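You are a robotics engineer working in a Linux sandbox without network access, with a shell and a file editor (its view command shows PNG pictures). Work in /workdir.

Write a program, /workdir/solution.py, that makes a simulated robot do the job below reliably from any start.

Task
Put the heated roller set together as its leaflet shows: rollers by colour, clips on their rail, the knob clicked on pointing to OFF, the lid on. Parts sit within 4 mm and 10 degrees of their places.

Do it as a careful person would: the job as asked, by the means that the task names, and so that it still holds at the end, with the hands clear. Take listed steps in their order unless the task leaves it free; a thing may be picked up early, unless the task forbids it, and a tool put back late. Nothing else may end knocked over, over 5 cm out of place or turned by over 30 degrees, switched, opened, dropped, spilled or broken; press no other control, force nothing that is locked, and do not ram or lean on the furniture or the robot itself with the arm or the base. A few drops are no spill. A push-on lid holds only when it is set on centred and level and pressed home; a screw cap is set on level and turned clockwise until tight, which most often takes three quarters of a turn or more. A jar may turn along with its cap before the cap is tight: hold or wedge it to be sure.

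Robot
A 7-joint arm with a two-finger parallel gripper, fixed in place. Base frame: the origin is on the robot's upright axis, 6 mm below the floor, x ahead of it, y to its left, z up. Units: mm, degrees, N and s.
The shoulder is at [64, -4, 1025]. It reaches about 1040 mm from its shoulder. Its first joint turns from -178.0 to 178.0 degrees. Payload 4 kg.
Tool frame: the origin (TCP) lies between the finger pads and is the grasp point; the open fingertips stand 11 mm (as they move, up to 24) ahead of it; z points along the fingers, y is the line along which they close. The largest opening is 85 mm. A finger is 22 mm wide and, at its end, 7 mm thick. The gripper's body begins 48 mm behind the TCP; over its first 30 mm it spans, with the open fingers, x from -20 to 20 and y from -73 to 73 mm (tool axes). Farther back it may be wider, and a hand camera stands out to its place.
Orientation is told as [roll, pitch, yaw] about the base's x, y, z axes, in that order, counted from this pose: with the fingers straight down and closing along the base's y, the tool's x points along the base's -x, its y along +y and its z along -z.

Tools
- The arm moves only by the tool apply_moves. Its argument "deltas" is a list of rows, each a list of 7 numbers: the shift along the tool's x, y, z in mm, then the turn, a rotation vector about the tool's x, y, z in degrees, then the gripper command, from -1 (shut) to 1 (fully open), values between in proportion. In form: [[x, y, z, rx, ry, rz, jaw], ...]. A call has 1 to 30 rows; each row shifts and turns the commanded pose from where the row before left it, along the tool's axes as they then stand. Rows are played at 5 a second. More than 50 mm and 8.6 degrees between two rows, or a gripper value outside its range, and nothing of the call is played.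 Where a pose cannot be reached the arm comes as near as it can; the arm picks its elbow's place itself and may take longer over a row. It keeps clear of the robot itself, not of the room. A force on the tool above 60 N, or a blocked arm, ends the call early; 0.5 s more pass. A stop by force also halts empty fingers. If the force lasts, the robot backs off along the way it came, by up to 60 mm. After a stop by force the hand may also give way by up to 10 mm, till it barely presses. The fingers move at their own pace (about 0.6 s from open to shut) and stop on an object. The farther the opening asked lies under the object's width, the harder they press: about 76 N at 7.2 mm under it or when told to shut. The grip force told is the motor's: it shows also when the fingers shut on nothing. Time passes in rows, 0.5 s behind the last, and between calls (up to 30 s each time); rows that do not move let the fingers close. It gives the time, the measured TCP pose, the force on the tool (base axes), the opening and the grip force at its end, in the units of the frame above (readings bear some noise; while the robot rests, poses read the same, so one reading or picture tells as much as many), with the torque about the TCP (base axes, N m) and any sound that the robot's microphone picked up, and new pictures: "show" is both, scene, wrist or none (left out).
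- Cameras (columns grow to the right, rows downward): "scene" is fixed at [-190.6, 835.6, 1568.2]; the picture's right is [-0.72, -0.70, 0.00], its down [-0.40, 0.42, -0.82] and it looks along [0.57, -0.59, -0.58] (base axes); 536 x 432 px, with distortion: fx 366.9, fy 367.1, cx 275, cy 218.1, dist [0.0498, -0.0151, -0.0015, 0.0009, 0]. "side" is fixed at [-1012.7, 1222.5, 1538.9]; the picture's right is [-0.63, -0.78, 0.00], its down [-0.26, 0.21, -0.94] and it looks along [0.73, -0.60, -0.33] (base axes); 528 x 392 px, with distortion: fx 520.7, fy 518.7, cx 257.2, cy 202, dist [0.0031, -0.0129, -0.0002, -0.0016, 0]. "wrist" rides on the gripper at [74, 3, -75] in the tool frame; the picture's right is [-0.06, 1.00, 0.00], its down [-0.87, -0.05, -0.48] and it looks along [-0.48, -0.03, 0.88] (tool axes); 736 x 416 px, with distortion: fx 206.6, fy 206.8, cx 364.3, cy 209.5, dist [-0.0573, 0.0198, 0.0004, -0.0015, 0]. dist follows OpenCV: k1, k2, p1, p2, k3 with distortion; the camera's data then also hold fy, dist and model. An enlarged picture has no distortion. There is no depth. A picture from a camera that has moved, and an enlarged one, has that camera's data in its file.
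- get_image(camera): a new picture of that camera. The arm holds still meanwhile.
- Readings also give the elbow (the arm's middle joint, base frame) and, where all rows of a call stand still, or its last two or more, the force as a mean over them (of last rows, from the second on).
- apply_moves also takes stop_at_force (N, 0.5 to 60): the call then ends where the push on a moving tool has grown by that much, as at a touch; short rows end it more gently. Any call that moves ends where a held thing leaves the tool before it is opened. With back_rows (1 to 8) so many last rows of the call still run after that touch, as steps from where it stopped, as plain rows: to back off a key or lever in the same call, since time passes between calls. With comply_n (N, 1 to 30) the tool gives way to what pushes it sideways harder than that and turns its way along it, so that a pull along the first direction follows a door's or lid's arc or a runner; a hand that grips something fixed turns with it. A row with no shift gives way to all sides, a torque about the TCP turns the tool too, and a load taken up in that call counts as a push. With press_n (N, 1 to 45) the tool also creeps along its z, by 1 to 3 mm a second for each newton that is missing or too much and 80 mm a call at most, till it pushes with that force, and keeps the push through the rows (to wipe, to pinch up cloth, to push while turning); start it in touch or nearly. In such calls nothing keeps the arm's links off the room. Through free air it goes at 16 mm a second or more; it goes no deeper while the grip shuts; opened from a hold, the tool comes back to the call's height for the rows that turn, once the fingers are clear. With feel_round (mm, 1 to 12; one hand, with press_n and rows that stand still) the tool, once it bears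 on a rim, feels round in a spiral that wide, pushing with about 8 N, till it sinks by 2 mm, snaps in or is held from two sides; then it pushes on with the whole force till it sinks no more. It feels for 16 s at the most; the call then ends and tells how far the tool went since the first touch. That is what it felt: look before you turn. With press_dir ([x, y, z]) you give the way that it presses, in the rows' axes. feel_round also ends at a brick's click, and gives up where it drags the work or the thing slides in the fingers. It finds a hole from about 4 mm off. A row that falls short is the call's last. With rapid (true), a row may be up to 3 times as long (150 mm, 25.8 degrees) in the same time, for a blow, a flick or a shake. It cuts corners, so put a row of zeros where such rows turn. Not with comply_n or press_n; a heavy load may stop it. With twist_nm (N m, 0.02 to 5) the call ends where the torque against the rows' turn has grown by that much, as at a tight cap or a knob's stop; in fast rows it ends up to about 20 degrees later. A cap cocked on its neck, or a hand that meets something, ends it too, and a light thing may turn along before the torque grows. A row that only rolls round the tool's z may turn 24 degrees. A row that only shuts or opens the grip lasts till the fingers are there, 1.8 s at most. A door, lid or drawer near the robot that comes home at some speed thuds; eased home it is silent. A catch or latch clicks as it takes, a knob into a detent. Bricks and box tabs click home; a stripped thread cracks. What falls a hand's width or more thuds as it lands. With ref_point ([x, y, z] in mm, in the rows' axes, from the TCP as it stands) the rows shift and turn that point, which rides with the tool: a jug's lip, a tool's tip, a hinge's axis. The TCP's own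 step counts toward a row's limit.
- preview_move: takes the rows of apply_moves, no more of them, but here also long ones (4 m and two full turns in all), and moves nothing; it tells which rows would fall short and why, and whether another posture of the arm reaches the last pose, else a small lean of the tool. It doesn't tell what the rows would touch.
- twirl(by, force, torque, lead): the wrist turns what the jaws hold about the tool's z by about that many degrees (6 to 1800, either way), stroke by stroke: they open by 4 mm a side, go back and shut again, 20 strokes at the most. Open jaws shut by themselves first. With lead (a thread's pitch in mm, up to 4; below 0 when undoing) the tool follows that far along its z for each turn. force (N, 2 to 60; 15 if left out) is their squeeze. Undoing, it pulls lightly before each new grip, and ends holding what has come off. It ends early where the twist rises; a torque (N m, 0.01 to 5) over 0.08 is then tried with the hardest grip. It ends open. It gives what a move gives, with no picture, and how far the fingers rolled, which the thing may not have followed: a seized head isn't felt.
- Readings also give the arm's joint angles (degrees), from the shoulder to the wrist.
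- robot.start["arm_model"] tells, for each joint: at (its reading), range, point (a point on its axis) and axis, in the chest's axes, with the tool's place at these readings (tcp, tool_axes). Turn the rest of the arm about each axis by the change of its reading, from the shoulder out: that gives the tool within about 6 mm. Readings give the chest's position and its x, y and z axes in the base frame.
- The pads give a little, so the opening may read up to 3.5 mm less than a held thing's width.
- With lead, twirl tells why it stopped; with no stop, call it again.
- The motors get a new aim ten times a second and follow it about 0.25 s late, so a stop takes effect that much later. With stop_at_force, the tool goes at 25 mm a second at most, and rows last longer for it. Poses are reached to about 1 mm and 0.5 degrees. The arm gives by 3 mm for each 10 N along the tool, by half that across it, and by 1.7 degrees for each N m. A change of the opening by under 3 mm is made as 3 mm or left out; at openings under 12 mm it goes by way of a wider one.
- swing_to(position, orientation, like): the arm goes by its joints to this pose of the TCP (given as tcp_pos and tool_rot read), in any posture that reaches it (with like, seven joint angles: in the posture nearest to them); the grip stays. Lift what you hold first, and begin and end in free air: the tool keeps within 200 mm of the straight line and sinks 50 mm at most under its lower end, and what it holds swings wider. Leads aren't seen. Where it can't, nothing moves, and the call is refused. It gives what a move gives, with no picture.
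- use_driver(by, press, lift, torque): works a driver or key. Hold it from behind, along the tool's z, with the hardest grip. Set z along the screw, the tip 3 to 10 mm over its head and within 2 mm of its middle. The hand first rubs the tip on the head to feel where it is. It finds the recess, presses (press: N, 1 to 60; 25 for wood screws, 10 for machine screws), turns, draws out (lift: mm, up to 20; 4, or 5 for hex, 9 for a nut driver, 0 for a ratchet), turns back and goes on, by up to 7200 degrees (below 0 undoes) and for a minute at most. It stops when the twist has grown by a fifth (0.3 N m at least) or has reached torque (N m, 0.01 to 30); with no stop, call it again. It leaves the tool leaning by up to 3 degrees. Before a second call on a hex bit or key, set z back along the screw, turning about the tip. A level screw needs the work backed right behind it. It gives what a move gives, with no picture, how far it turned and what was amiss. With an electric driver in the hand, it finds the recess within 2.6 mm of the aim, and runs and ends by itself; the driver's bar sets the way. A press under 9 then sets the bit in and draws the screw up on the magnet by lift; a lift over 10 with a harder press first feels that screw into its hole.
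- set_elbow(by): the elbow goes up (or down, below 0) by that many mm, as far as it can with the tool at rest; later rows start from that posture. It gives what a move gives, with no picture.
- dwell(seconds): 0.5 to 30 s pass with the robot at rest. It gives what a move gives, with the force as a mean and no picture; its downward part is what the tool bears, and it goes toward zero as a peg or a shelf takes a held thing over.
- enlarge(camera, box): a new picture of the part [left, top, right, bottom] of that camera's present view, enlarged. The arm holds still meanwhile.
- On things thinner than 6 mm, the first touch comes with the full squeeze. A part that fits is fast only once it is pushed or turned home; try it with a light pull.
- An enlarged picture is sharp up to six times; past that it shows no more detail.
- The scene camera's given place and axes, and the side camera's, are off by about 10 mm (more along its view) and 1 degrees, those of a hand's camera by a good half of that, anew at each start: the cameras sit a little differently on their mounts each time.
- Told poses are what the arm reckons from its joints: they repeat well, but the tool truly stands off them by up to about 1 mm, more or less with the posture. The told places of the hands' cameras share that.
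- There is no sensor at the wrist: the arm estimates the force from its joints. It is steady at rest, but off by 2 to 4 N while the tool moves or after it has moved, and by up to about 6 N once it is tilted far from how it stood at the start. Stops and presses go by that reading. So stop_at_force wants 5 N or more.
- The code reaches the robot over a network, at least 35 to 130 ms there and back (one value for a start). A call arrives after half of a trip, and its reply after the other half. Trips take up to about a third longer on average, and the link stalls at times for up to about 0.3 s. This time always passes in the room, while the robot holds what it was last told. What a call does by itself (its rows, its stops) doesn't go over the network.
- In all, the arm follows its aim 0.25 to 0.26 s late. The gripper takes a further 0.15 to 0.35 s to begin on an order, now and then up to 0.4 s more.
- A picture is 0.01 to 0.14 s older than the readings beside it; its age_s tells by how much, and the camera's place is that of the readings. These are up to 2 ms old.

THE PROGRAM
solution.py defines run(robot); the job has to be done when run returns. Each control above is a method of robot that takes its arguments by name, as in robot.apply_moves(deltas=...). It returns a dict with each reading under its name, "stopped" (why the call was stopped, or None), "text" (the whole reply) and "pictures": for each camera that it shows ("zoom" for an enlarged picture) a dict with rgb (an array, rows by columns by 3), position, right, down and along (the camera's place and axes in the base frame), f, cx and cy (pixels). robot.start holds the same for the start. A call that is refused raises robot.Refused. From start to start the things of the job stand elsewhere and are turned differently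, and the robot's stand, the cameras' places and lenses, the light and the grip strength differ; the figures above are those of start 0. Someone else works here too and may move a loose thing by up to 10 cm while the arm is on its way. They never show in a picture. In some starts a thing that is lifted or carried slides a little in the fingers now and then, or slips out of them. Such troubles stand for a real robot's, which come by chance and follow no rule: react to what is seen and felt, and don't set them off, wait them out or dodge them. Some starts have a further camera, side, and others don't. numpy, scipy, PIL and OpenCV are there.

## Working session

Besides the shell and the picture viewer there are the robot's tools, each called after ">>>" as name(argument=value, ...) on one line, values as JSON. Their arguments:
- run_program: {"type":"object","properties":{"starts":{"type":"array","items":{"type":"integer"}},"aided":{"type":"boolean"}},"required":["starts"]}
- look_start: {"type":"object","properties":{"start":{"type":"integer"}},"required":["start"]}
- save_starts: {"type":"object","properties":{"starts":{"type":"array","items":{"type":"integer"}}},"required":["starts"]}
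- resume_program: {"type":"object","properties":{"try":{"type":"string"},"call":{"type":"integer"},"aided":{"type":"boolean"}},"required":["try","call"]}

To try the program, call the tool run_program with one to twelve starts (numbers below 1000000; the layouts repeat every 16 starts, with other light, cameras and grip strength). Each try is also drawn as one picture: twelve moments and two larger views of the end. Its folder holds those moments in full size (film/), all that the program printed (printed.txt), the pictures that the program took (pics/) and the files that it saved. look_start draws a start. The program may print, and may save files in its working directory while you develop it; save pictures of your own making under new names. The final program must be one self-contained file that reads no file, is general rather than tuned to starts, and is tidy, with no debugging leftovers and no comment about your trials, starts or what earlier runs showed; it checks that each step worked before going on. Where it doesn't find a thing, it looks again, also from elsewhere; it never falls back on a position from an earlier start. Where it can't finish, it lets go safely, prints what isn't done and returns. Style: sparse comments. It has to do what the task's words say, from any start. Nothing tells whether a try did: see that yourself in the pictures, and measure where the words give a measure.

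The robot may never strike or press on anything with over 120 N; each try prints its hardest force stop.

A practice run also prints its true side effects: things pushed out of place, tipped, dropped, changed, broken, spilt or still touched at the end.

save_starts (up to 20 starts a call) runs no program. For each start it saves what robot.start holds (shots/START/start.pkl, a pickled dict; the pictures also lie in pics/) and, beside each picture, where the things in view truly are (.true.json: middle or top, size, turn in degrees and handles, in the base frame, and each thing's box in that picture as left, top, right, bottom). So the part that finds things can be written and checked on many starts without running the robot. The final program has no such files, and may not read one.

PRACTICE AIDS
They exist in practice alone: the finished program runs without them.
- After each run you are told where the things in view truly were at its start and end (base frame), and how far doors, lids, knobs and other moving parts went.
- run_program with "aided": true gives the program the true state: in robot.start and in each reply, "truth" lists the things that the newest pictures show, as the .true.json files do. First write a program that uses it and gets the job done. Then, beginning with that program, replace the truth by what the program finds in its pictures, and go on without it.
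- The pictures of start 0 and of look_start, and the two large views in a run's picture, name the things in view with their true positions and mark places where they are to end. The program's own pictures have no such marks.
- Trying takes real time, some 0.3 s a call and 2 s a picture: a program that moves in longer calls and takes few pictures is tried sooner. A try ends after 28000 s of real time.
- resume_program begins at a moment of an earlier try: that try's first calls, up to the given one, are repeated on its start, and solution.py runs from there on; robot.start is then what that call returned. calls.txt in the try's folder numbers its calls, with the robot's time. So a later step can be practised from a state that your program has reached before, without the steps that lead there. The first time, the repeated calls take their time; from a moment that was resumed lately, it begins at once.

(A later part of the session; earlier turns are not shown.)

```bash
cd /workdir && wc -l src/*.py && cat dev/build.sh && cat src/e_job.py
```

```text
   89 src/a_geometry.py
  249 src/b_models.py
  388 src/c_vision.py
  170 src/d_arm.py
  485 src/e_job.py
 1381 total
#!/bin/bash
# build.sh dev|inject|final
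cd /workdir
if [ "$1" = dev ]; then cat src/*.py dev/tail.py > solution.py
elif [ "$1" = inject ]; then cat src/*.py dev/tail.py dev/inject.py > solution.py
else cat src/*.py | grep -v '^ *note(' > solution.py; fi
python3 -m py_compile solution.py && python3 -m pyflakes solution.py 2>/dev/null; wc -l solution.py
# ---------------------------------------------------------------- the job

Plan = namedtuple('Plan', 'merit kind pose grip target final')  # target: a seat if final, else a bare spot; in the heater's frame


class Job:
    def __init__(self, robot):
        self.arm = Arm(robot)
        self.pictures = robot.start['pictures']
        self.size, self.kinds = 1.0, make_kinds(1.0)
        self.heater = self.tray = None
        self.heater_model, self.tray_model, self.body = heater_shapes(), tray_shapes(), []
        self.safe_height = self.arm.tool[2, 3]
        self.placed, self.loose = [], {kind.name: [] for kind in self.kinds}
        self.held = self.marks = None  # the held part's pose in the tool's frame, and its edges as seen at the grip
        self.lost = None  # where a part went missing
        self.shunned = []  # tool poses of attempts that failed

    # ------------------------------------------------------------ looking

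    def spot(self, x, y, z):
        return carry(self.heater, self.size * np.array([x, y, z]))

    def look_at(self, middle, radius, distance, twist=0.0, lean=15.0):
        self.arm.travel(self.arm.viewpoint(middle, distance, twist, lean), self.safe_height)
        return self.arm.look(circle(*middle, radius))

    def first_sighting(self):
        arm = self.arm
        level = arm.tool[2, 3] - 270
        cameras = sorted(self.pictures, key=lambda name: name != 'wrist')
        hints = [coloured_patch(View(self.pictures[name]), level) for name in cameras]
        places = [hint for hint in hints if hint is not None and 300 < norm(hint[:2]) < 1000]
        places += [carry(turn(z=angle), (620, 0, level)) for angle in (0, 50, 100, -50, -100)]
        arm.unfold(places[0], level + 350)
        for place in places:
            view = self.look_at(place, 330, 430)
            fit = find_rings(view, self.heater_model, place, 480)
            note('first', *fit)
            if fit.support > 0.7:
                return view, fit.pose
        raise Trouble('the heater was not found')

    def measure(self):
        """Finds the heater from several sides, which also tells its size and how the hand camera sits."""
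        sightings = [self.first_sighting()]
        sides = ((0, 340, 0, 15), (-110, 290, 85, -5), (110, 290, -85, -5), (90, 250, -20, 25), (-90, 260, 20, 0))
        for aside, distance, twist, lean in sides * 3:
            self.arm.mount, self.heater, self.size, misfits = calibrate(sightings)
            note('cal', self.arm.mount, self.heater @ shift(y=-27 * self.size), self.size * 252, misfits)
            if misfits.max() > 1.2:
                sightings = sightings[-1:]
                self.heater = sightings[0][1]
            elif len(sightings) > len(sides):
                break
            self.safe_height = self.heater[2, 3] + 130
            view = self.look_at(self.spot(aside, -20, 0), 130 + abs(aside), distance, twist, lean)
            fit = find_rings(view, self.heater_model, self.heater[:3, 3], 260)
            note('fit', *fit)
            if fit.support > 0.7:
                sightings.append((view, fit.pose))
        else:
            raise Trouble('the heater could not be measured')
        self.kinds = make_kinds(self.size)
        self.heater_model, self.tray_model = scaled(heater_shapes(), self.size), scaled(tray_shapes(), self.size)
        self.body = scaled([Shape(cuboid(0, -27, 126, 117, TABLE_Z, PANEL_Z)),
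                            Shape(cuboid(0, DECK_Y, 113.3, 88.6, PANEL_Z, 0))], self.size)
        self.safe_height = self.spot(0, 0, ROLLER_HEIGHT)[2] + 45

    def left(self, kind):
        return len(kind.seats) - sum(other is kind for other, _ in self.placed)

    def seated(self):
        return [(kind.shapes, self.heater @ seat) for kind, seat in self.placed]

    def standing(self):
        loose = [(kind, pose) for kind in self.kinds for pose in self.loose[kind.name][:self.left(kind)]]
        return loose + [(kind, self.heater @ seat) for kind, seat in self.placed]

    def parts(self, without=None):
        return [(kind.shapes, pose) for kind, pose in self.standing() if without is None or apart(pose, without) > 3]

    def obstacles(self, without=None):
        table = Shape(cuboid(0, 0, 2000, 2000, -400, self.size * TABLE_Z - 1))
        return [([table], self.heater), (self.heater_model + self.body, self.heater),
                (self.tray_model + scaled(tray_walls(), self.size), self.tray), *self.parts(without)]

    def ground(self, places):
        """The height at which a part rests at these places: on the deck, the panel, a rail, the tray or the table."""
        (x, y, _), (u, v, _) = (carry(inv(pose), places).T / self.size for pose in (self.heater, self.tray))
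        zones = [(abs(x) < 113) & (abs(y - DECK_Y) < 89), (abs(x) < 126) & (abs(y + 27) < 117),
                 *((abs(u + 38) < 70) & (abs(v - rail) < 4.5) for rail in TRAY_RAILS), (abs(u) < 127) & (abs(v) < 153)]
        return self.heater[2, 3] + self.size * np.select(zones, [0, PANEL_Z, TRAY_Z + 2, TRAY_Z + 2, TRAY_Z], TABLE_Z)

    def settled(self, view, kind, pose):
        """The pose, shifted along the line of sight onto the ground, unless the part lies on something else."""
        low, high = bounds(kind.shapes, pose)
        gap, sight = low[2] - self.ground((low + high) / 2), (low + high) / 2 - view.eye
        return shift(*-gap * sight / sight[2]) @ pose if abs(gap) < 6 else pose

    def follow_heater(self, view, blockers=()):
        """Updates the heater's pose from a picture, if it is still about where it was."""
        fit = refine(view, self.heater_model, self.heater, STANDING, [*self.seated(), *blockers], (10, 5, 3, 2.5))
        note('heater', inv(self.heater) @ fit.pose, fit.support)
        if fit.support > 0.55:
            self.heater = shift(*fit.pose[:3, 3]) @ turn(z=bearing(fit.pose[:, 0]))
        return fit.support > 0.55

    def seek_heater(self, held=None):
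        for twist in (0, 60, -60):
            view = self.look_at(self.spot(0, -20, 0), 240, 380, twist)
            blockers = [(held[0], self.arm.tool @ held[1])] if held else []
            shapes = self.heater_model + [Shape(carry(inv(self.heater) @ pose, s.points), s.cue, s.rounding, s.opaque)
                                          for model, pose in self.seated() for s in model]
            fit = locate(view, shapes, self.heater, 130, 6, range(-40, 41, 5), STANDING, blockers)
            note('seek heater', inv(self.heater) @ fit.pose, fit.support)
            if fit.support > 0.55:
                self.heater = fit.pose
                return
        raise Trouble('the heater was not found again')

    def seek_tray(self):
        for x, y, twist in ((300, -40, 60), (300, -40, 0), (380, 60, -50), (-300, -40, 0)):
            view = self.look_at(self.spot(x, y, TABLE_Z), 280, 440, twist)
            fit = locate(view, self.tray_model, shift(*self.spot(x, y, TABLE_Z)), 170, 10, range(0, 360, 6))
            fit = best_fit([fit, refine(view, self.tray_model, spun(fit.pose, 180))])
            note('seek tray', inv(self.heater) @ fit.pose, fit.support)
            if fit.support > 0.45:
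                self.tray = fit.pose
                return
        raise Trouble('the tray was not found')

    def find_in_tray(self, kind):
        """Yields the poses of such parts, view by view: first where they belong in the tray, then farther round."""
        home = {'clip': (-38, -96, 100), 'knob': (80, -100, 80)}.get(kind.name, (0, 45, 150))
        for (x, y, radius), twist in ((home, 0), ((0, 0, 180), 60), ((*home[:2], home[2] + 100), -40)):
            if self.tray is None:
                self.seek_tray()
            floor = carry(self.tray, self.size * np.array([x, y, TRAY_Z - TABLE_Z]))
            radius, twist = self.size * radius, wrap(twist + 20 * len(self.shunned), 150)
            view = self.look_at(floor + (0, 0, kind.height), radius, np.clip(2.2 * radius, 250, 420), twist)
            for other in self.kinds:
                if self.left(other) and other.height == kind.height:
                    fits = find_parts(view, other, floor, radius + 20, [(self.body, self.heater), *self.seated()])
                    note('found', other.name, *[f.support for f in fits])
                    self.loose[other.name] = [self.settled(view, other, fit.pose) for fit in fits[:self.left(other)]]
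            tray = refine(view, self.tray_model, self.tray, STANDING, self.parts())
            note('tray', inv(self.tray) @ tray.pose, tray.support)
            if tray.support < 0.35:
                self.seek_tray()
            yield self.loose[kind.name]

    def find_lid(self, kind):
        for x, y, twist in ((-300, -40, 0), (-300, -40, -50), (-380, 60, 0), (-330, -160, 40), (0, -200, 0), (300, -40, 0)):
            view = self.look_at(self.spot(x, y, 0), 260, 400, twist)
            fit = locate(view, kind.shapes, shift(*self.spot(x, y, TABLE_Z)), 170, 10, range(0, 180, 6))
            note('lid', inv(self.heater) @ fit.pose, fit.support)
            self.loose[kind.name] = [fit.pose] if fit.support > 0.6 else []
            yield self.loose[kind.name]

    def find_standing(self, kind):
        return self.find_lid(kind) if kind.name == 'lid' else self.find_in_tray(kind)

    def look_past_parts(self, *where):
        view = self.look_at(*where)
        view.clear &= ~view.covered(self.parts(), 2)
        return view

    def find_strays(self, kind, places, tries):
        """Takes stock of the other parts, then yields each stray one round these places that a close look bears out."""
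        self.loose[kind.name] = []
        for other in {other.height: other for other in self.kinds if self.left(other) and kind.name != 'lid'}.values():
            next(self.find_standing(other))
        for place in places:
            view = self.look_past_parts(np.r_[place[:2], self.ground(place)], 170, 320 + kind.height)
            note('STATE', self, kind, 'wide', place)
            for spot in spot_strays(view, kind, place, 140, self.ground)[:tries]:
                views = [self.look_past_parts(spot, kind.radius + 65, kind.radius + 190, twist, -3) for twist in (50, -50)]
                note('STATE', self, kind, 'close', spot)
                fit = fit_stray(views, kind, spot, self.obstacles())
                note('EVENT stray', kind.name, carry(inv(self.heater) @ fit.pose, kind.hull.middle).round(), round(tilt(fit.pose)), fit.support)
                if fit.support > 0.58:
                    self.lost = carry(fit.pose, kind.hull.middle)
                    yield [fit.pose]

    def find(self, kind):
        lost, self.lost = self.lost, None
        if lost is not None:
            yield from self.find_strays(kind, [lost], 5)
        yield from self.find_standing(kind)
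        places = [self.spot(x, y, 0) for x in range(-330, 640, 240) for y in (-220, 20)]
        yield from self.find_strays(kind, sorted(places, key=lambda place: norm(place - self.spot(200, -30, 0))), 3)

    # ------------------------------------------------------------ planning

    def lifted(self, kind, pose):
        """A part's pose, raised till it clears the rollers on the heater."""
        return shift(z=self.spot(0, 0, ROLLER_HEIGHT)[2] + 12 - bounds(kind.shapes, pose)[0][2]) @ pose

    def merits(self, kind, pose, grips, play, fences):
        """How well the hand can hold a part at this pose by each grip; below 0 it cannot."""
        arm, lift = self.arm, self.lifted(kind, pose) @ inv(pose)
        tools = pose @ np.array([grip.pose for grip in grips])
        level = (abs(tools[:, 2, 1]) < 0.45) & (tools[:, 2, 2] < -0.25)
        slack = np.array([min(arm.slack(tool), arm.slack(lift @ tool)) if fits else 0 for tool, fits in zip(tools, level)])
        merits = np.full(len(grips), -99.0)
        if slack.max() > 0:
            clouds = [carry(tool, hand_points(grip.width + play)) for tool, grip, room in zip(tools, grips, slack) if room > 0]
            gaps = clearances(clouds, self.obstacles(pose) + fences)
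            merits[slack > 0] = np.minimum(gaps, 2.5 + np.minimum(slack[slack > 0], 40) / 16)
        for failed in self.shunned:
            alike = (norm(tools - failed, axis=1) < (0.45, 0.45, 0.45, 20)).all(1)
            merits[alike] = np.minimum(merits[alike], merits[alike] / 3)
        return merits

    def plan(self, kind, poses, grips, targets, final=False, beside=()):
        """The best way to take a part from one of these poses to one of these targets, or None."""
        fences = [] if final else [([LEAFLET_ZONE], self.heater), *beside]
        picking = np.array([self.merits(kind, pose, grips, APPROACH, fences) for pose in poses])
        camera_low = np.array([[(pose @ grip.pose)[2, 0] < -0.45 for grip in grips] for pose in poses])
        picking[camera_low] = -99
        usable = np.flatnonzero(picking.max(0) > -0.5)
        if not usable.size or not targets:
            return None
        grips, picking = [grips[index] for index in usable], picking[:, None, usable]
        placing = np.array([self.merits(kind, self.heater @ target, grips, RELEASE if final else APPROACH, fences)
                            for target in targets])
        worst = np.minimum(picking, placing)
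        total = np.where(worst > -0.5, worst + 0.2 * (picking + placing) - [grip.cost for grip in grips], -np.inf)
        pose, target, grip = np.unravel_index(total.argmax(), total.shape)
        note('plan', final, grips[grip].pose, grips[grip].cost, picking[pose, 0, grip], placing[target, grip], total.max(), targets[target])
        return Plan(total.max(), kind, poses[pose], grips[grip], targets[target], final) if total.max() > -np.inf else None

    def bare_spots(self, kind, fall, away_from=None):
        """Poses, in the heater's frame, in which a part that is turned by fall rests in the tray, clear of everything."""
        low, high = bounds(kind.shapes, fall)
        rest, reach = shift(*-(low + high)[:2] / 2, -low[2]) @ fall, norm((high - low)[:2]) / 2 + 4
        disc = grid(reach, 4)
        disc = disc[norm(disc, axis=1) < reach] + (0, 0, 6)
        places = carry(self.tray, self.size * (grid(135, 15) + (0, 0, TRAY_Z - TABLE_Z)))
        bare = (clearances(places[:, None] + disc, self.obstacles()) > 5) & (self.ground(places) > places[:, 2] - 2)
        places = [shift(*place) for place in places[bare] if away_from is None or apart(shift(*place), away_from) > 90]
        return [inv(self.heater) @ place @ turn(z=yaw) @ rest
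                for place in places[::1 + len(places) // 12] for yaw in range(0, 360, 30)]

    def plan_righting(self, kind, pose):
        """A way to stand a fallen part up in the tray or, failing that, to lay it there for a better grip."""
        if kind.round:
            pose = shift(*pose[:3, 3]) @ turn(z=bearing(pose[:, 2])) @ turn(y=tilt(pose))
        poses = [pose, pose @ (shift(z=kind.height) @ turn(y=180) if 'roller' in kind.name else turn(z=180))]
        stand = self.plan(kind, poses, kind.side_grips, self.bare_spots(kind, np.eye(4)))
        if stand and stand.merit > 1.5:
            return stand
        lay = self.plan(kind, poses, kind.side_grips, self.bare_spots(kind, turn(x=90)) + self.bare_spots(kind, turn(y=90)))
        return stand if stand and (not lay or lay.merit > 5) else lay

    def plan_room(self, kind, pose):
        """A way to take one of the parts that stand round this one to a bare spot."""
        middle = pose @ shift(*kind.hull.middle)
        for other, place in sorted(self.standing(), key=lambda part: apart(part[1], middle) - part[0].radius):
            if other.name != 'lid' and 5 < apart(place, middle) < 75:
                spots = self.bare_spots(other, np.eye(4), middle)
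                plan = self.plan(other, [place], other.grips, spots, beside=[(kind.shapes, pose)])
                if plan:
                    note('EVENT make room', other.name, inv(self.heater) @ place)
                    return plan

    def choose(self, kind, seat):
        for poses in filter(None, self.find(kind)):
            if tilt(poses[0]) > 5 and kind.side_grips:
                plan = self.plan_righting(kind, poses[0])
            else:
                plan = self.plan(kind, poses, kind.grips, [seat @ turn(z=spin) for spin in range(0, 360, kind.period)], True)
            plan = plan or self.plan_room(kind, poses[0])
            if plan:
                return plan
        raise Trouble(f'no {kind.name} was found that could be gripped')

    # ------------------------------------------------------------ handling

    def look_close(self, kind, pose, margin):
        return self.arm.look(carry(pose, cylinder(0, 0, kind.radius + margin, 0, kind.height)))

    def pinpoint(self, kind, pose, others):
        """A part's exact pose, seen from just above it."""
        view = self.look_close(kind, pose, 20)
        fit = refine(view, kind.shapes, pose, UPRIGHT, others, (12, 7, 4, 2.5))
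        note('hover', inv(pose) @ fit.pose, fit.support)
        if fit.support < 0.7:
            fit = best_fit([fit, locate(view, kind.shapes, pose, 9, 1.5, range(-12, 13, 6), UPRIGHT, others)])
            note('hover again', inv(pose) @ fit.pose, fit.support)
        if fit.support < 0.5:
            raise Trouble(f'the {kind.name} was no longer where it had been seen')
        fit = refine(view, kind.shapes, self.settled(view, kind, fit.pose), GROUNDED, others)
        note('grounded', inv(pose) @ fit.pose, fit.support)
        return fit.pose

    def way_out(self, kind, pose, tool, margin):
        """The shift, in the plane of the pads, that takes the fingertips this far over a part."""
        tips = carry(tool, rectangle(0, 0, fingertip(20), 11, 15))[:, 2].min()
        up = np.array([0, 0, 1]) - tool[2, 1] * tool[:3, 1]
        return shift(*up / up[2] * (bounds(kind.shapes, pose)[1][2] + margin - tips))

    def pick(self, kind, plan):
        arm, grip, others = self.arm, plan.grip, self.obstacles(plan.pose)
        over = self.way_out(kind, plan.pose, plan.pose @ grip.pose, 13)
        arm.opening = grip.width + APPROACH
        arm.travel(over @ plan.pose @ grip.pose, max(self.safe_height, bounds(kind.shapes, plan.pose)[1][2] + 45))
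        pose = self.pinpoint(kind, plan.pose, others)
        goal = pose @ grip.pose
        if apart(over @ goal, arm.aim) > 1.5:
            arm.move(over @ goal)
        if not arm.move(goal, pace=5, touch=7) and arm.tool[2, 3] > goal[2, 3] + 1.5:
            raise Trouble(f'the fingers met something beside the {kind.name}')
        arm.grip(grip.width - kind.squeeze)
        note('gripped', inv(goal) @ arm.tool, arm.width - grip.width, arm.reading['grip_force'], arm.reading['joint angles'])
        if not arm.holding or abs(arm.width + 1 - grip.width) > 4:
            arm.grip(grip.width + APPROACH)
            raise Trouble(f'the fingers missed the {kind.name}')
        held, tool = inv(grip.pose), arm.tool
        held[::2, 3] = (inv(tool) @ pose)[::2, 3]
        view = self.look_close(kind, tool @ held, 30)
        fit = refine(view, kind.shapes, tool @ held, GRIPPED, others, (10, 6, 4, 2.5), tool[:3, :3])
        note('reference', inv(tool) @ fit.pose @ inv(held), fit.support)
        self.held, self.marks = inv(tool) @ fit.pose, imprint(view, kind.shapes, fit.pose, others)
        arm.move(shift(z=22) @ arm.aim, pace=10)

    def follow_held(self, view):
        """Updates how the part lies in the fingers, if it has slid or tipped between the pads."""
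        tool = self.arm.tool
        still = best = refine(view, self.marks, tool @ self.held, GRIPPED, (), (4, 2.5), tool[:3, :3])
        pads = shift(z=fingertip(self.arm.width) - 5)
        poses = [tool @ pads @ turn(y=angle) @ inv(pads) @ self.held for angle in range(-24, 25, 3)]
        for guess in [still, *search(view, self.marks, poses, grid(12, 0.6, tool[:3, :3].T[::2]), 0.6)]:
            best = best_fit([best, refine(view, self.marks, guess.pose, SLID, (), (7, 4, 2.5), tool[:3, :3])])
        travel = carry(inv(tool @ self.held) @ best.pose, self.marks.points) - self.marks.points
        travel = np.quantile(abs((travel * self.marks.normals).sum(1)), 0.9)
        note('in hand', inv(pads) @ inv(tool) @ best.pose @ inv(self.held) @ pads, still.support, best.support, travel, len(self.marks.points), 'foot', inv(tool @ self.held) @ best.pose)
        slid = travel > 0.9 and best.support > max(still.support + 0.05, 0.45)
        note('SLID') if slid else None
        self.held = inv(tool) @ (best if slid else still).pose

    def aim_at_seat(self, kind, seat):
        """Hovers over the seat and measures both the heater and how the part lies in the fingers."""
        arm = self.arm
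        for _ in range(4):
            goal = self.lifted(kind, self.heater @ seat) @ inv(self.held)
            arm.travel(goal, goal[2, 3])
            if not arm.holding:
                raise Trouble(f'the {kind.name} slipped out')
            view = arm.look(np.vstack([carry(arm.tool @ self.held, cylinder(0, 0, kind.radius + 6, 0, kind.height)),
                                       carry(self.heater @ seat, circle(0, 0, 0, 55))]))
            self.follow_held(view)
            if self.follow_heater(view, [(kind.shapes, arm.tool @ self.held)]):
                return
            self.seek_heater((kind.shapes, self.held))
        raise Trouble('the heater was not seen clearly')

    def slide_on(self, kind, goal, force):
        """Lowers the held part onto its seat; False if it does not get there."""
        arm = self.arm
        arm.move(shift(z=kind.entry + 6) @ goal, pace=20)
        arm.sound = ''
        free = arm.move(shift(z=kind.entry - 5) @ goal, pace=2, touch=force)
        note('entered', free, inv(goal @ self.held) @ arm.tool @ self.held, arm.reading['wrist_force'])
        if free:
            arm.move(shift(z=-1.5) @ goal, pace=4.5, touch=force)
        note('inserted', arm.tool[2, 3] - goal[2, 3] < 3, 'gap', arm.tool[2, 3] - goal[2, 3], inv(goal @ self.held) @ arm.tool @ self.held, arm.reading['wrist_force'])
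        return arm.tool[2, 3] - goal[2, 3] < 3

    def place(self, kind, seat):
        for aside, force in ((0, 10), (0, 14), (1.2, 14), (-1.2, 14)):
            self.aim_at_seat(kind, seat)
            if self.slide_on(kind, self.heater @ shift(y=aside) @ seat @ inv(self.held), force):
                return self.let_go(kind, RELEASE)
        raise Trouble(f'the {kind.name} would not go onto its seat')

    def set_down(self, kind, pose):
        arm, goal = self.arm, pose @ inv(self.held)
        arm.travel(shift(z=45) @ goal, self.safe_height + kind.height)
        if arm.move(shift(z=4) @ goal, pace=4, touch=6):
            arm.move(shift(z=-2) @ goal, pace=1, touch=6)
        note('EVENT set down', inv(pose) @ arm.tool @ self.held, arm.reading['wrist_force'], arm.reading['joint angles'])
        self.let_go(kind, APPROACH)

    def let_go(self, kind, play):
        arm = self.arm
        arm.ease()
        arm.grip(arm.width + play)
        out, self.held = self.way_out(kind, arm.aim @ self.held, arm.aim, 24), None
        arm.move(out @ arm.aim, pace=14, rest=2)

    def is_seated(self, kind, seat):
        for twist in (None, 0, 70):
            if twist is None:
                view = self.look_close(kind, self.heater @ seat, 20)
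            else:
                view = self.look_at((self.heater @ seat)[:3, 3], kind.radius + 70, kind.radius + 230, twist)
                if not self.follow_heater(view, [(kind.shapes, self.heater @ seat)]):
                    self.seek_heater()
                    continue
            others = [(self.heater_model, self.heater), *self.seated()]
            fit = refine(view, kind.shapes, self.heater @ seat, SEATED, others, (10, 6, 4, 2.5))
            error = inv(self.heater @ seat) @ fit.pose
            note('CHECK', kind.name, error, fit.support)
            if fit.support > 0.48 and norm(error[:3, 3]) < 3.5 and norm(turn_vector(error)) < 8:
                return True
        return False

    def press_home(self, kind, seat):
        """Presses on the knob with shut fingers till it snaps on; False if it does not."""
        arm, top = self.arm, carry(self.heater @ seat, (0, 0, kind.height + fingertip(0)))
        if 'snap' in arm.sound:
            return True
        goal = hand_pose(top, arm.easy_yaw(top))
        arm.grip(0)
        arm.travel(shift(z=8) @ goal, self.safe_height)
        for force in (20, 35, 46, 52):
            if 'snap' not in arm.sound:
                arm.move(shift(z=-0.4 * force) @ goal, pace=1.2, touch=force)
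                note('pressed', arm.tool[2, 3] - goal[2, 3], arm.reading['wrist_force'], arm.sound)
        arm.move(shift(z=25) @ goal, pace=8)
        arm.grip(2 * kind.radius + APPROACH)
        return 'snap' in arm.sound and self.is_seated(kind, seat)

    def carry_out(self, plan):
        """True if the part may now be on its seat. After a failure, what is still held is put back."""
        arm, kind, target = self.arm, plan.kind, self.heater @ plan.target
        try:
            self.pick(kind._replace(shapes=kind.core) if kind.round and tilt(plan.pose) > 5 else kind, plan)
            if plan.final:
                self.place(kind, plan.target)
            else:
                self.placed = [(other, seat) for other, seat in self.placed if apart(self.heater @ seat, plan.pose) > 1]
                self.set_down(kind, target)
            if plan.final or tilt(plan.pose) > 5:
                self.lost = target[:3, 3] if tilt(target) > 5 else None
            return plan.final
        except Trouble as trouble:
            note('TROUBLE', trouble, inv(self.heater) @ arm.tool, arm.width)
            self.shunned += [plan.pose @ plan.grip.pose, target @ plan.grip.pose]
            if self.held is not None and arm.holding:
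                self.set_down(kind, plan.pose)
            slipped, self.held = self.held is not None, None
            arm.rise(self.safe_height)
            return slipped

    def fit(self, kind, seat):
        self.shunned = []
        for _ in range(10):
            if self.carry_out(self.choose(kind, seat)):
                released_at = self.arm.tool[:3, 3]
                if self.is_seated(kind, seat) and (kind.name != 'knob' or self.press_home(kind, seat)):
                    return self.placed.append((kind, seat))
                self.lost = released_at
        raise Trouble(f'the {kind.name} could not be seated')

    def open_seats(self):
        return [(kind, seat) for kind in self.kinds for seat in kind.seats if all(seat is not done for _, done in self.placed)]

    def assemble(self):
        self.measure()
        for _ in range(2 * len(self.open_seats())):
            if self.open_seats():
                self.fit(*self.open_seats()[0])

    def withdraw(self):
        """Lowers what is still held till it touches, lets go, and takes the hand clear."""
        arm = self.arm
        if arm.holding:
            arm.move(raised(arm.aim, self.spot(0, 0, TABLE_Z)[2] + 25), pace=4, touch=6)
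            arm.ease()
            arm.grip(arm.width + APPROACH)
        arm.rise(self.safe_height + 100)


def run(robot):
    job = Job(robot)
    for step in (job.assemble, job.withdraw):
        try:
            step()
        except (Trouble, robot.Refused) as trouble:
            print(f'Stopped: {trouble}.')
    missing = [f'{job.left(kind)} x {kind.name}' for kind in job.kinds if job.left(kind)]
    print('Not done: ' + ', '.join(missing) + '.' if missing else 'The set is put together.')
```

```bash
cd /workdir && cat src/a_geometry.py src/b_models.py
```

```text
"""Puts the heated roller set together: rollers by colour, clips, knob, lid.

Every thing is found by fitting the edges of a small 3D model to pictures of the hand camera.
The heater's rings serve to calibrate that camera and to measure the size of the set.
"""
from collections import namedtuple
from functools import lru_cache

import cv2
import numpy as np
from numpy.linalg import inv, norm
from scipy import ndimage
from scipy.optimize import least_squares
from scipy.spatial import ConvexHull
from scipy.spatial.transform import Rotation


class Trouble(Exception):
    """A step did not work."""


class OutOfReach(Trouble):
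    """The arm fell short of a pose."""


# ---------------------------------------------------------------- poses (4 x 4, mm, degrees)

def frame(axes, origin=(0, 0, 0)):
    pose = np.eye(4)
    pose[:3, :3], pose[:3, 3] = axes, origin
    return pose


def shift(x=0.0, y=0.0, z=0.0):
    return frame(np.eye(3), (x, y, z))


def turn(x=0.0, y=0.0, z=0.0):
    return frame(cv2.Rodrigues(np.radians([x, y, z]))[0])


def spun(pose, yaw):
    return frame((turn(z=yaw) @ pose)[:3, :3], pose[:3, 3])


def raised(pose, height):
    return shift(z=height - pose[2, 3]) @ pose


def carry(pose, points):
    return np.asarray(points, float) @ pose[:3, :3].T + pose[:3, 3]


def turn_vector(pose):
    return Rotation.from_matrix(pose[:3, :3]).as_rotvec(degrees=True)


def apart(pose, other):
    return norm((pose - other)[:2, 3])


def bearing(vector):
    return float(np.degrees(np.arctan2(vector[1], vector[0])))


def wrap(angle, period=360):
    return (angle + period / 2) % period - period / 2


def unit(vectors):
    return vectors / np.maximum(norm(vectors, axis=-1, keepdims=True), 1e-9)


def tilt(pose):
    return float(np.degrees(np.arccos(np.clip(pose[2, 2], -1, 1))))


def grid(span, step, axes=((1, 0, 0), (0, 1, 0))):
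    ticks = np.arange(-round(span / step), round(span / step) + 1) * step
    return np.stack(np.meshgrid(*[ticks] * len(axes)), -1).reshape(-1, len(axes)) @ np.array(axes, float)


DOWN = frame(np.diag([-1.0, 1.0, -1.0]))


def hand_pose(position, yaw, lean=0.0):
    return shift(*position) @ turn(z=yaw) @ turn(y=lean) @ DOWN


# ---------------------------------------------------------------- models, at the set's nominal size

# A cue weighs log R, G, B so that the inside of an outline scores higher than the outside.
LIGHT = (1 / 3, 1 / 3, 1 / 3)
DARK = (-1 / 3, -1 / 3, -1 / 3)
EITHER = (0.0, 0.0, 0.0)

Row = namedtuple('Row', 'name cue hue y radius slot')
ROWS = (Row('purple roller', (0.2, -1.0, 0.8), 60, 52, 18.0, (12.0, 4.5)),
        Row('pink roller', (0.5, -1.0, 0.5), 28, 0, 14.5, (9.0, 4.0)),
        Row('teal roller', (-1.0, 0.5, 0.5), 182, -44, 11.5, (7.0, 3.5)))
POST_X = (-84, -28, 28, 84)
BAY_X = (-85, -51, -17, 17, 51, 85)
RAIL_Y, DECK_Y, SHAFT, TRAY_RAILS = -80, -9.25, (69.6, -125), (-72, -120)
POST_Z, RAIL_Z, SHAFT_Z, PANEL_Z, TRAY_Z, TABLE_Z = 47, 20, 2, -8.5, -42.2, -46.7
ROLLER_HEIGHT, CLIP_HEIGHT, KNOB_HEIGHT, KNOB_RADIUS, LID_HEIGHT, HANDLE_TOP = 59.8, 39.3, 16, 13.5, 74.7, 98.6


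def circle(x, y, z, radius, corners=48):
    angles = np.arange(corners) * 2 * np.pi / corners
    return np.stack([x + radius * np.cos(angles), y + radius * np.sin(angles), np.full(corners, z)], 1)


def cylinder(x, y, radius, low, high):
    return np.vstack([circle(x, y, low, radius), circle(x, y, high, radius)])


def rectangle(x, y, z, a, b):
    return np.array([[x - a, y - b, z], [x + a, y - b, z], [x + a, y + b, z], [x - a, y + b, z]], float)


def cuboid(x, y, a, b, low, high, rounding=0.0):
    a, b = a - rounding, b - rounding
    return np.vstack([rectangle(x, y, low + rounding / 2, a, b), rectangle(x, y, high - rounding, a, b)])


class Shape:
    """A convex hull with rounded edges. With a cue its outline is sought; if opaque it hides others."""

    def __init__(self, points, cue=None, rounding=0.0, opaque=True):
        self.points, self.cue, self.rounding, self.opaque = points, cue, rounding, opaque
        self.middle = (points.min(0) + points.max(0)) / 2
        self.extent = norm(points - self.middle, axis=1).max() + rounding
        self.solid = np.ptp(points[:, 2]) > 0.9
        if self.solid:
            self.planes = np.unique(ConvexHull(points).equations.round(5), axis=0)

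    def hides(self, eye, points):
        lengths = norm(points - eye, axis=1)
        rays = (points - eye) / lengths[:, None]
        offset = self.middle - eye
        hidden = offset @ offset - (rays @ offset) ** 2 < self.extent ** 2
        if hidden.any():
            slopes = rays[hidden] @ self.planes[:, :3].T + 1e-12
            crossing = (self.rounding - self.planes[:, :3] @ eye - self.planes[:, 3]) / slopes
            enter = np.where(slopes < 0, crossing, 0).max(1)
            leave = np.where(slopes > 0, crossing, np.inf).min(1)
            hidden[hidden] = enter < np.minimum(leave, lengths[hidden] - 1.2)
        return hidden


def scaled(shapes, size):
    return [Shape(s.points * size, s.cue, s.rounding * size, s.opaque) for s in shapes]


def bounds(shapes, pose):
    """The lowest and the highest corner of the box round a model."""
    points = np.vstack([carry(pose, shape.points) + side * shape.rounding for shape in shapes for side in (-1, 1)])
    return points.min(0), points.max(0)


def heater_shapes():
    shapes = [Shape(cuboid(0, DECK_Y, 113.3, 88.6, PANEL_Z, 0, 1.2), DARK, 1.2, opaque=False),
              Shape(cuboid(0, RAIL_Y, 103.9, 2.45, 0, RAIL_Z - 0.3, 0.8), LIGHT, 0.8),
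              Shape(cylinder(*SHAFT, 2.85, PANEL_Z, SHAFT_Z), EITHER),
              Shape(cylinder(18, SHAFT[1], 2.8, PANEL_Z, PANEL_Z + 1.2), DARK, opaque=False)]
    shapes += [Shape(cuboid(34 * i, RAIL_Y, 3.85, 5, 0, 11.8, 0.8), LIGHT, 0.8) for i in range(-3, 4)]
    for row in ROWS:
        a, b = row.slot[0] - 0.6, row.slot[1] - 0.5
        for x in POST_X:
            tip = rectangle(x, row.y, POST_Z - 0.2, a - 1.75, b - 1.75)
            shapes += [Shape(circle(x, row.y, 0, row.radius + 1.5), row.cue, opaque=False),
                       Shape(circle(x, row.y, 0, row.radius - 2.15), tuple(-c for c in row.cue), opaque=False),
                       Shape(np.vstack([cuboid(x, row.y, a, b, 0, POST_Z - 5.4), tip])),
                       Shape(tip, LIGHT, opaque=False)]
    return shapes


def roller_shapes(row):
    radius, top = row.radius - 0.1, ROLLER_HEIGHT
    slots = [Shape(rectangle(0, 0, z, row.slot[0] - 0.05, row.slot[1] - 0.05), DARK, opaque=False) for z in (0, top)]
    return [Shape(cylinder(0, 0, radius, top - 4, top), row.cue), Shape(cylinder(0, 0, radius, 0, 4), row.cue),
            Shape(cylinder(0, 0, radius - 1.2, 3, top - 3), row.cue), *slots]


def clip_shapes():
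    shapes = [Shape(cuboid(0, 0, 11, 6.5, 18.3, 22.3, 0.7), LIGHT, 0.7)]
    for side in (-1, 1):
        wing = [rectangle(0, side * y, z, 8, 0.36) for y, z in ((4.75, 22.3), (7, CLIP_HEIGHT - 1))]
        shapes += [Shape(np.vstack(wing), LIGHT, 1.0), Shape(cuboid(0, side * 4.8, 11, 1.75, 9.9, 18.3, 0.6), LIGHT, 0.6)]
        shapes += [Shape(cuboid(x, side * 4.8, 2, 1.7, 0.4, 11, 0.6), LIGHT, 0.6) for x in (-9, -3, 3, 9)]
    return shapes


def knob_shapes():
    body = np.vstack([cylinder(0, 0, KNOB_RADIUS, 0, KNOB_HEIGHT - 1), circle(0, 0, KNOB_HEIGHT, KNOB_RADIUS - 1)])
    return [Shape(body, DARK), Shape(cuboid(7.9, 0, 5.2, 1.2, KNOB_HEIGHT, KNOB_HEIGHT + 0.6), LIGHT, opaque=False)]


def knob_core():
    rings = ((0, 4.2, DARK), (0, KNOB_RADIUS - 0.6, EITHER), (KNOB_HEIGHT, KNOB_RADIUS - 1, EITHER))
    return [Shape(knob_shapes()[0].points, EITHER), *(Shape(circle(0, 0, z, r), cue, opaque=False) for z, r, cue in rings)]


def tray_shapes():
    rim = np.vstack([circle(x, y, 14, 10, 16) for x, y, _ in rectangle(0, 0, 0, 117.5, 143)])
    return [Shape(rim, EITHER, opaque=False)] + [Shape(cuboid(-38, y, 69.5, 2.5, 4.5, 24.5), DARK) for y in TRAY_RAILS]


def tray_walls():
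    walls = ((0, 151, 127.5, 2), (0, -151, 127.5, 2), (125.5, 0, 2, 153), (-125.5, 0, 2, 153))
    return [Shape(cuboid(0, 0, 127, 153, 0, TRAY_Z - TABLE_Z - 1))] + [Shape(cuboid(*wall, 0, 14)) for wall in walls]


def lid_shapes():
    return [Shape(cuboid(0, 0, 118, 93, 0, LID_HEIGHT), DARK, opaque=False),
            Shape(rectangle(0, 0, 0, 115.8, 90.8), LIGHT, opaque=False),
            Shape(cuboid(0, 0, 34.3, 8.25, LID_HEIGHT, HANDLE_TOP, 3), EITHER, 3)]


LEAFLET_ZONE = Shape(np.vstack([rectangle(0, 260, 0, 260, 140), rectangle(0, 295, 190, 260, 105)]), opaque=False)


def fingertip(opening):
    """How far the fingertips stand ahead of the TCP."""
    return float(np.sqrt(57.15 ** 2 - (opening / 2 - 5.4) ** 2)) - 33.0


def finger_sections(opening):
    """Cross sections of the fingers, from the tip back: pad, its backing, linkage."""
    tip = fingertip(opening)
    pieces = (((0, 11, 7), (38, 11, 7)), ((4, 7, 8), (9, 7, 14.5), (33, 7, 14.5)), ((33, 9, 14.5), (52, 14, 31), (70, 19, 34)))
    return [[rectangle(0, side * (opening + thick) / 2, tip - back, half, thick / 2) for back, half, thick in piece]
            for side in (-1, 1) for piece in pieces]


def finger_shapes(opening):
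    return [Shape(np.vstack(piece), rounding=0.3) for piece in finger_sections(opening)]


@lru_cache(maxsize=None)
def hand_points(opening):
    """Points on the fingers, closest at their tips, and on the gripper's body, the camera and the wrist."""
    points = [cuboid(0, 0, 20, half, -78, -48) for half in (25, 50, 73)]
    points += [cuboid(74, 0, 24, half, -102, -60) for half in (12, 35)]
    points += [circle(0, 0, z, 45 if z > -140 else 55, 16) for z in range(-80, -360, -30)]
    for piece in finger_sections(opening):
        for low, high in zip(piece, piece[1:]):
            for ring in (low + share * (high - low) for share in (0, 0.25, 0.6)):
                points += [ring + share * (np.roll(ring, 1, 0) - ring) for share in (0, 0.25, 0.5, 0.75)]
    return np.vstack(points)


def clearances(clouds, models):
    """For each cloud of points, how near it comes to any of the models (10 mm at the most)."""
    def close_to(shapes, points):
        low, high = bounds(shapes, np.eye(4))
        return np.flatnonzero(((points > low - 10) & (points < high + 10)).all(1))

    points = np.reshape(clouds, (-1, 3))
    gaps = np.full(len(points), 10.0)
    for shapes, pose in models:
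        local = carry(inv(pose), points)
        about = close_to(shapes, local)
        for shape in (s for s in shapes if s.solid):
            near = about[close_to([shape], local[about])]
            heights = local[near] @ shape.planes[:, :3].T + shape.planes[:, 3]
            gaps[near] = np.minimum(gaps[near], heights.max(1) - shape.rounding)
    return gaps.reshape(len(clouds), -1).min(1)


APPROACH, RELEASE = 8, 3.5  # how much wider than a part the fingers open in free space and over a seat
Grip = namedtuple('Grip', 'pose width cost')
Kind = namedtuple('Kind', 'name shapes top height radius period seats entry squeeze grips core hull round topple side_grips')


def top_grips(height, width, depths, yaws):
    return [Grip(hand_pose((0, 0, height - depth / 2), yaw, lean) @ shift(z=depth / 2 - fingertip(width)),
                 width, 0.06 * lean + 0.25 * (depths[0] - depth))
            for yaw in yaws for lean in range(0, 56, 11) for depth in depths]


def side_grips(pinch, width, yaws):
    return [Grip(pinch @ hand_pose((0, 0, 0), yaw, lean) @ shift(aside, 0, depth - fingertip(width)),
                 width, 0.02 * abs(lean - 15) + 0.1 * abs(aside) + 0.3 * (7 - depth))
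            for yaw in yaws for lean in range(-180, 180, 10) for aside in (-6, 0, 6) for depth in (7, 4.5, 2.5)]


def tumbles(kind, step):
    """The ways in which a part may lie, step degrees apart, with the middle of its hull at the origin."""
    rolls = [0] if kind.round else range(0, 180, step)
    return [turn(z=yaw) @ turn(y=lean) @ turn(z=roll) @ shift(*-kind.hull.middle)
            for lean in range(0, kind.topple + 1, step) for roll in (rolls if lean % 180 else [0])
            for yaw in range(0, 360, step)]


def make_kinds(size):
    """The parts in the leaflet's order.

    top: two figures on the part's top; period: its symmetry; seats: its places in the heater's frame;
    entry: how far over its seat it begins to slide on; width, depths, yaws: how it is gripped from above.
    After a fall it is known by its core shapes, leans by topple at the most, and is gripped at one of its pinches.
    """
    def kind(name, shapes, core, cue, top, height, radius, period, seats, entry, squeeze, width, depths, yaws, topple, pinches):
        shapes, core = scaled(shapes, size), scaled(core, size)
        hull = Shape(np.vstack([shape.points for shape in core]), cue, core[0].rounding)
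        return Kind(name, shapes, [Shape(size * points, cue) for points, cue in top], size * height, size * radius, period,
                    [frame(seat[:3, :3], size * seat[:3, 3]) for seat in seats], size * entry, squeeze,
                    top_grips(size * height, size * width, depths, yaws), core, hull, yaws is all_round, topple,
                    [grip for pose, across, sides in pinches
                     for grip in side_grips(frame(pose[:3, :3], size * pose[:3, 3]), size * across, sides)])

    all_round = range(0, 360, 15)
    rollers = [kind(row.name, roller_shapes(row), roller_shapes(row)[:3], row.cue,
                    top=[(circle(0, 0, 0, row.radius), np.add(row.cue, 0.12)), (rectangle(0, 0, 0, *row.slot), DARK)],
                    height=ROLLER_HEIGHT, radius=row.radius, period=180,
                    seats=[shift(x, row.y) for x in POST_X], entry=POST_Z,
                    squeeze=5.5, width=2 * row.radius, depths=(16, 11), yaws=all_round, topple=90,
                    pinches=[*((shift(z=z), 2 * row.radius, (0, 180)) for z in (54, 44, 33)),
                             (shift(z=30) @ turn(x=90), ROLLER_HEIGHT, (0,))]) for row in ROWS]
    clip = kind('clip', clip_shapes(), clip_shapes(), LIGHT,
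                top=[(rectangle(0, y, 0, 9, 1.4), LIGHT) for y in (-7, 7)],
                height=CLIP_HEIGHT, radius=12, period=180, seats=[shift(x, RAIL_Y, 2) for x in BAY_X], entry=RAIL_Z - 2,
                squeeze=5, width=18, depths=(11, 8, 6), yaws=(90, 270), topple=180,
                pinches=[(shift(z=23), 22, (90, 270)), (shift(z=10), 22, (90, 270)), (shift(z=31), 16, (0, 180)),
                         (shift(z=12), 13, (0, 180)), (shift(z=19.7) @ turn(x=90), CLIP_HEIGHT, (0, 180))])
    knob = kind('knob', knob_shapes(), knob_core(), EITHER,
                top=[(circle(0, 0, 0, KNOB_RADIUS), DARK), (rectangle(7.9, 0, 0, 5.2, 1.3), LIGHT)],
                height=KNOB_HEIGHT, radius=KNOB_RADIUS, period=360,
                seats=[shift(*SHAFT, PANEL_Z + 0.5) @ turn(z=180)], entry=SHAFT_Z - PANEL_Z,
                squeeze=6.5, width=2 * KNOB_RADIUS, depths=(10, 8), yaws=all_round, topple=180,
                pinches=[(shift(z=10), 2 * KNOB_RADIUS, range(0, 360, 45))])
    lid = kind('lid', lid_shapes(), lid_shapes()[2:], LIGHT, top=[],
               height=HANDLE_TOP, radius=150, period=180,
               seats=[shift(0, DECK_Y, PANEL_Z)], entry=-PANEL_Z,
               squeeze=9, width=17.7, depths=(15, 10), yaws=(0, 180), topple=30, pinches=[])
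    return [*rollers, clip, knob, lid]
```

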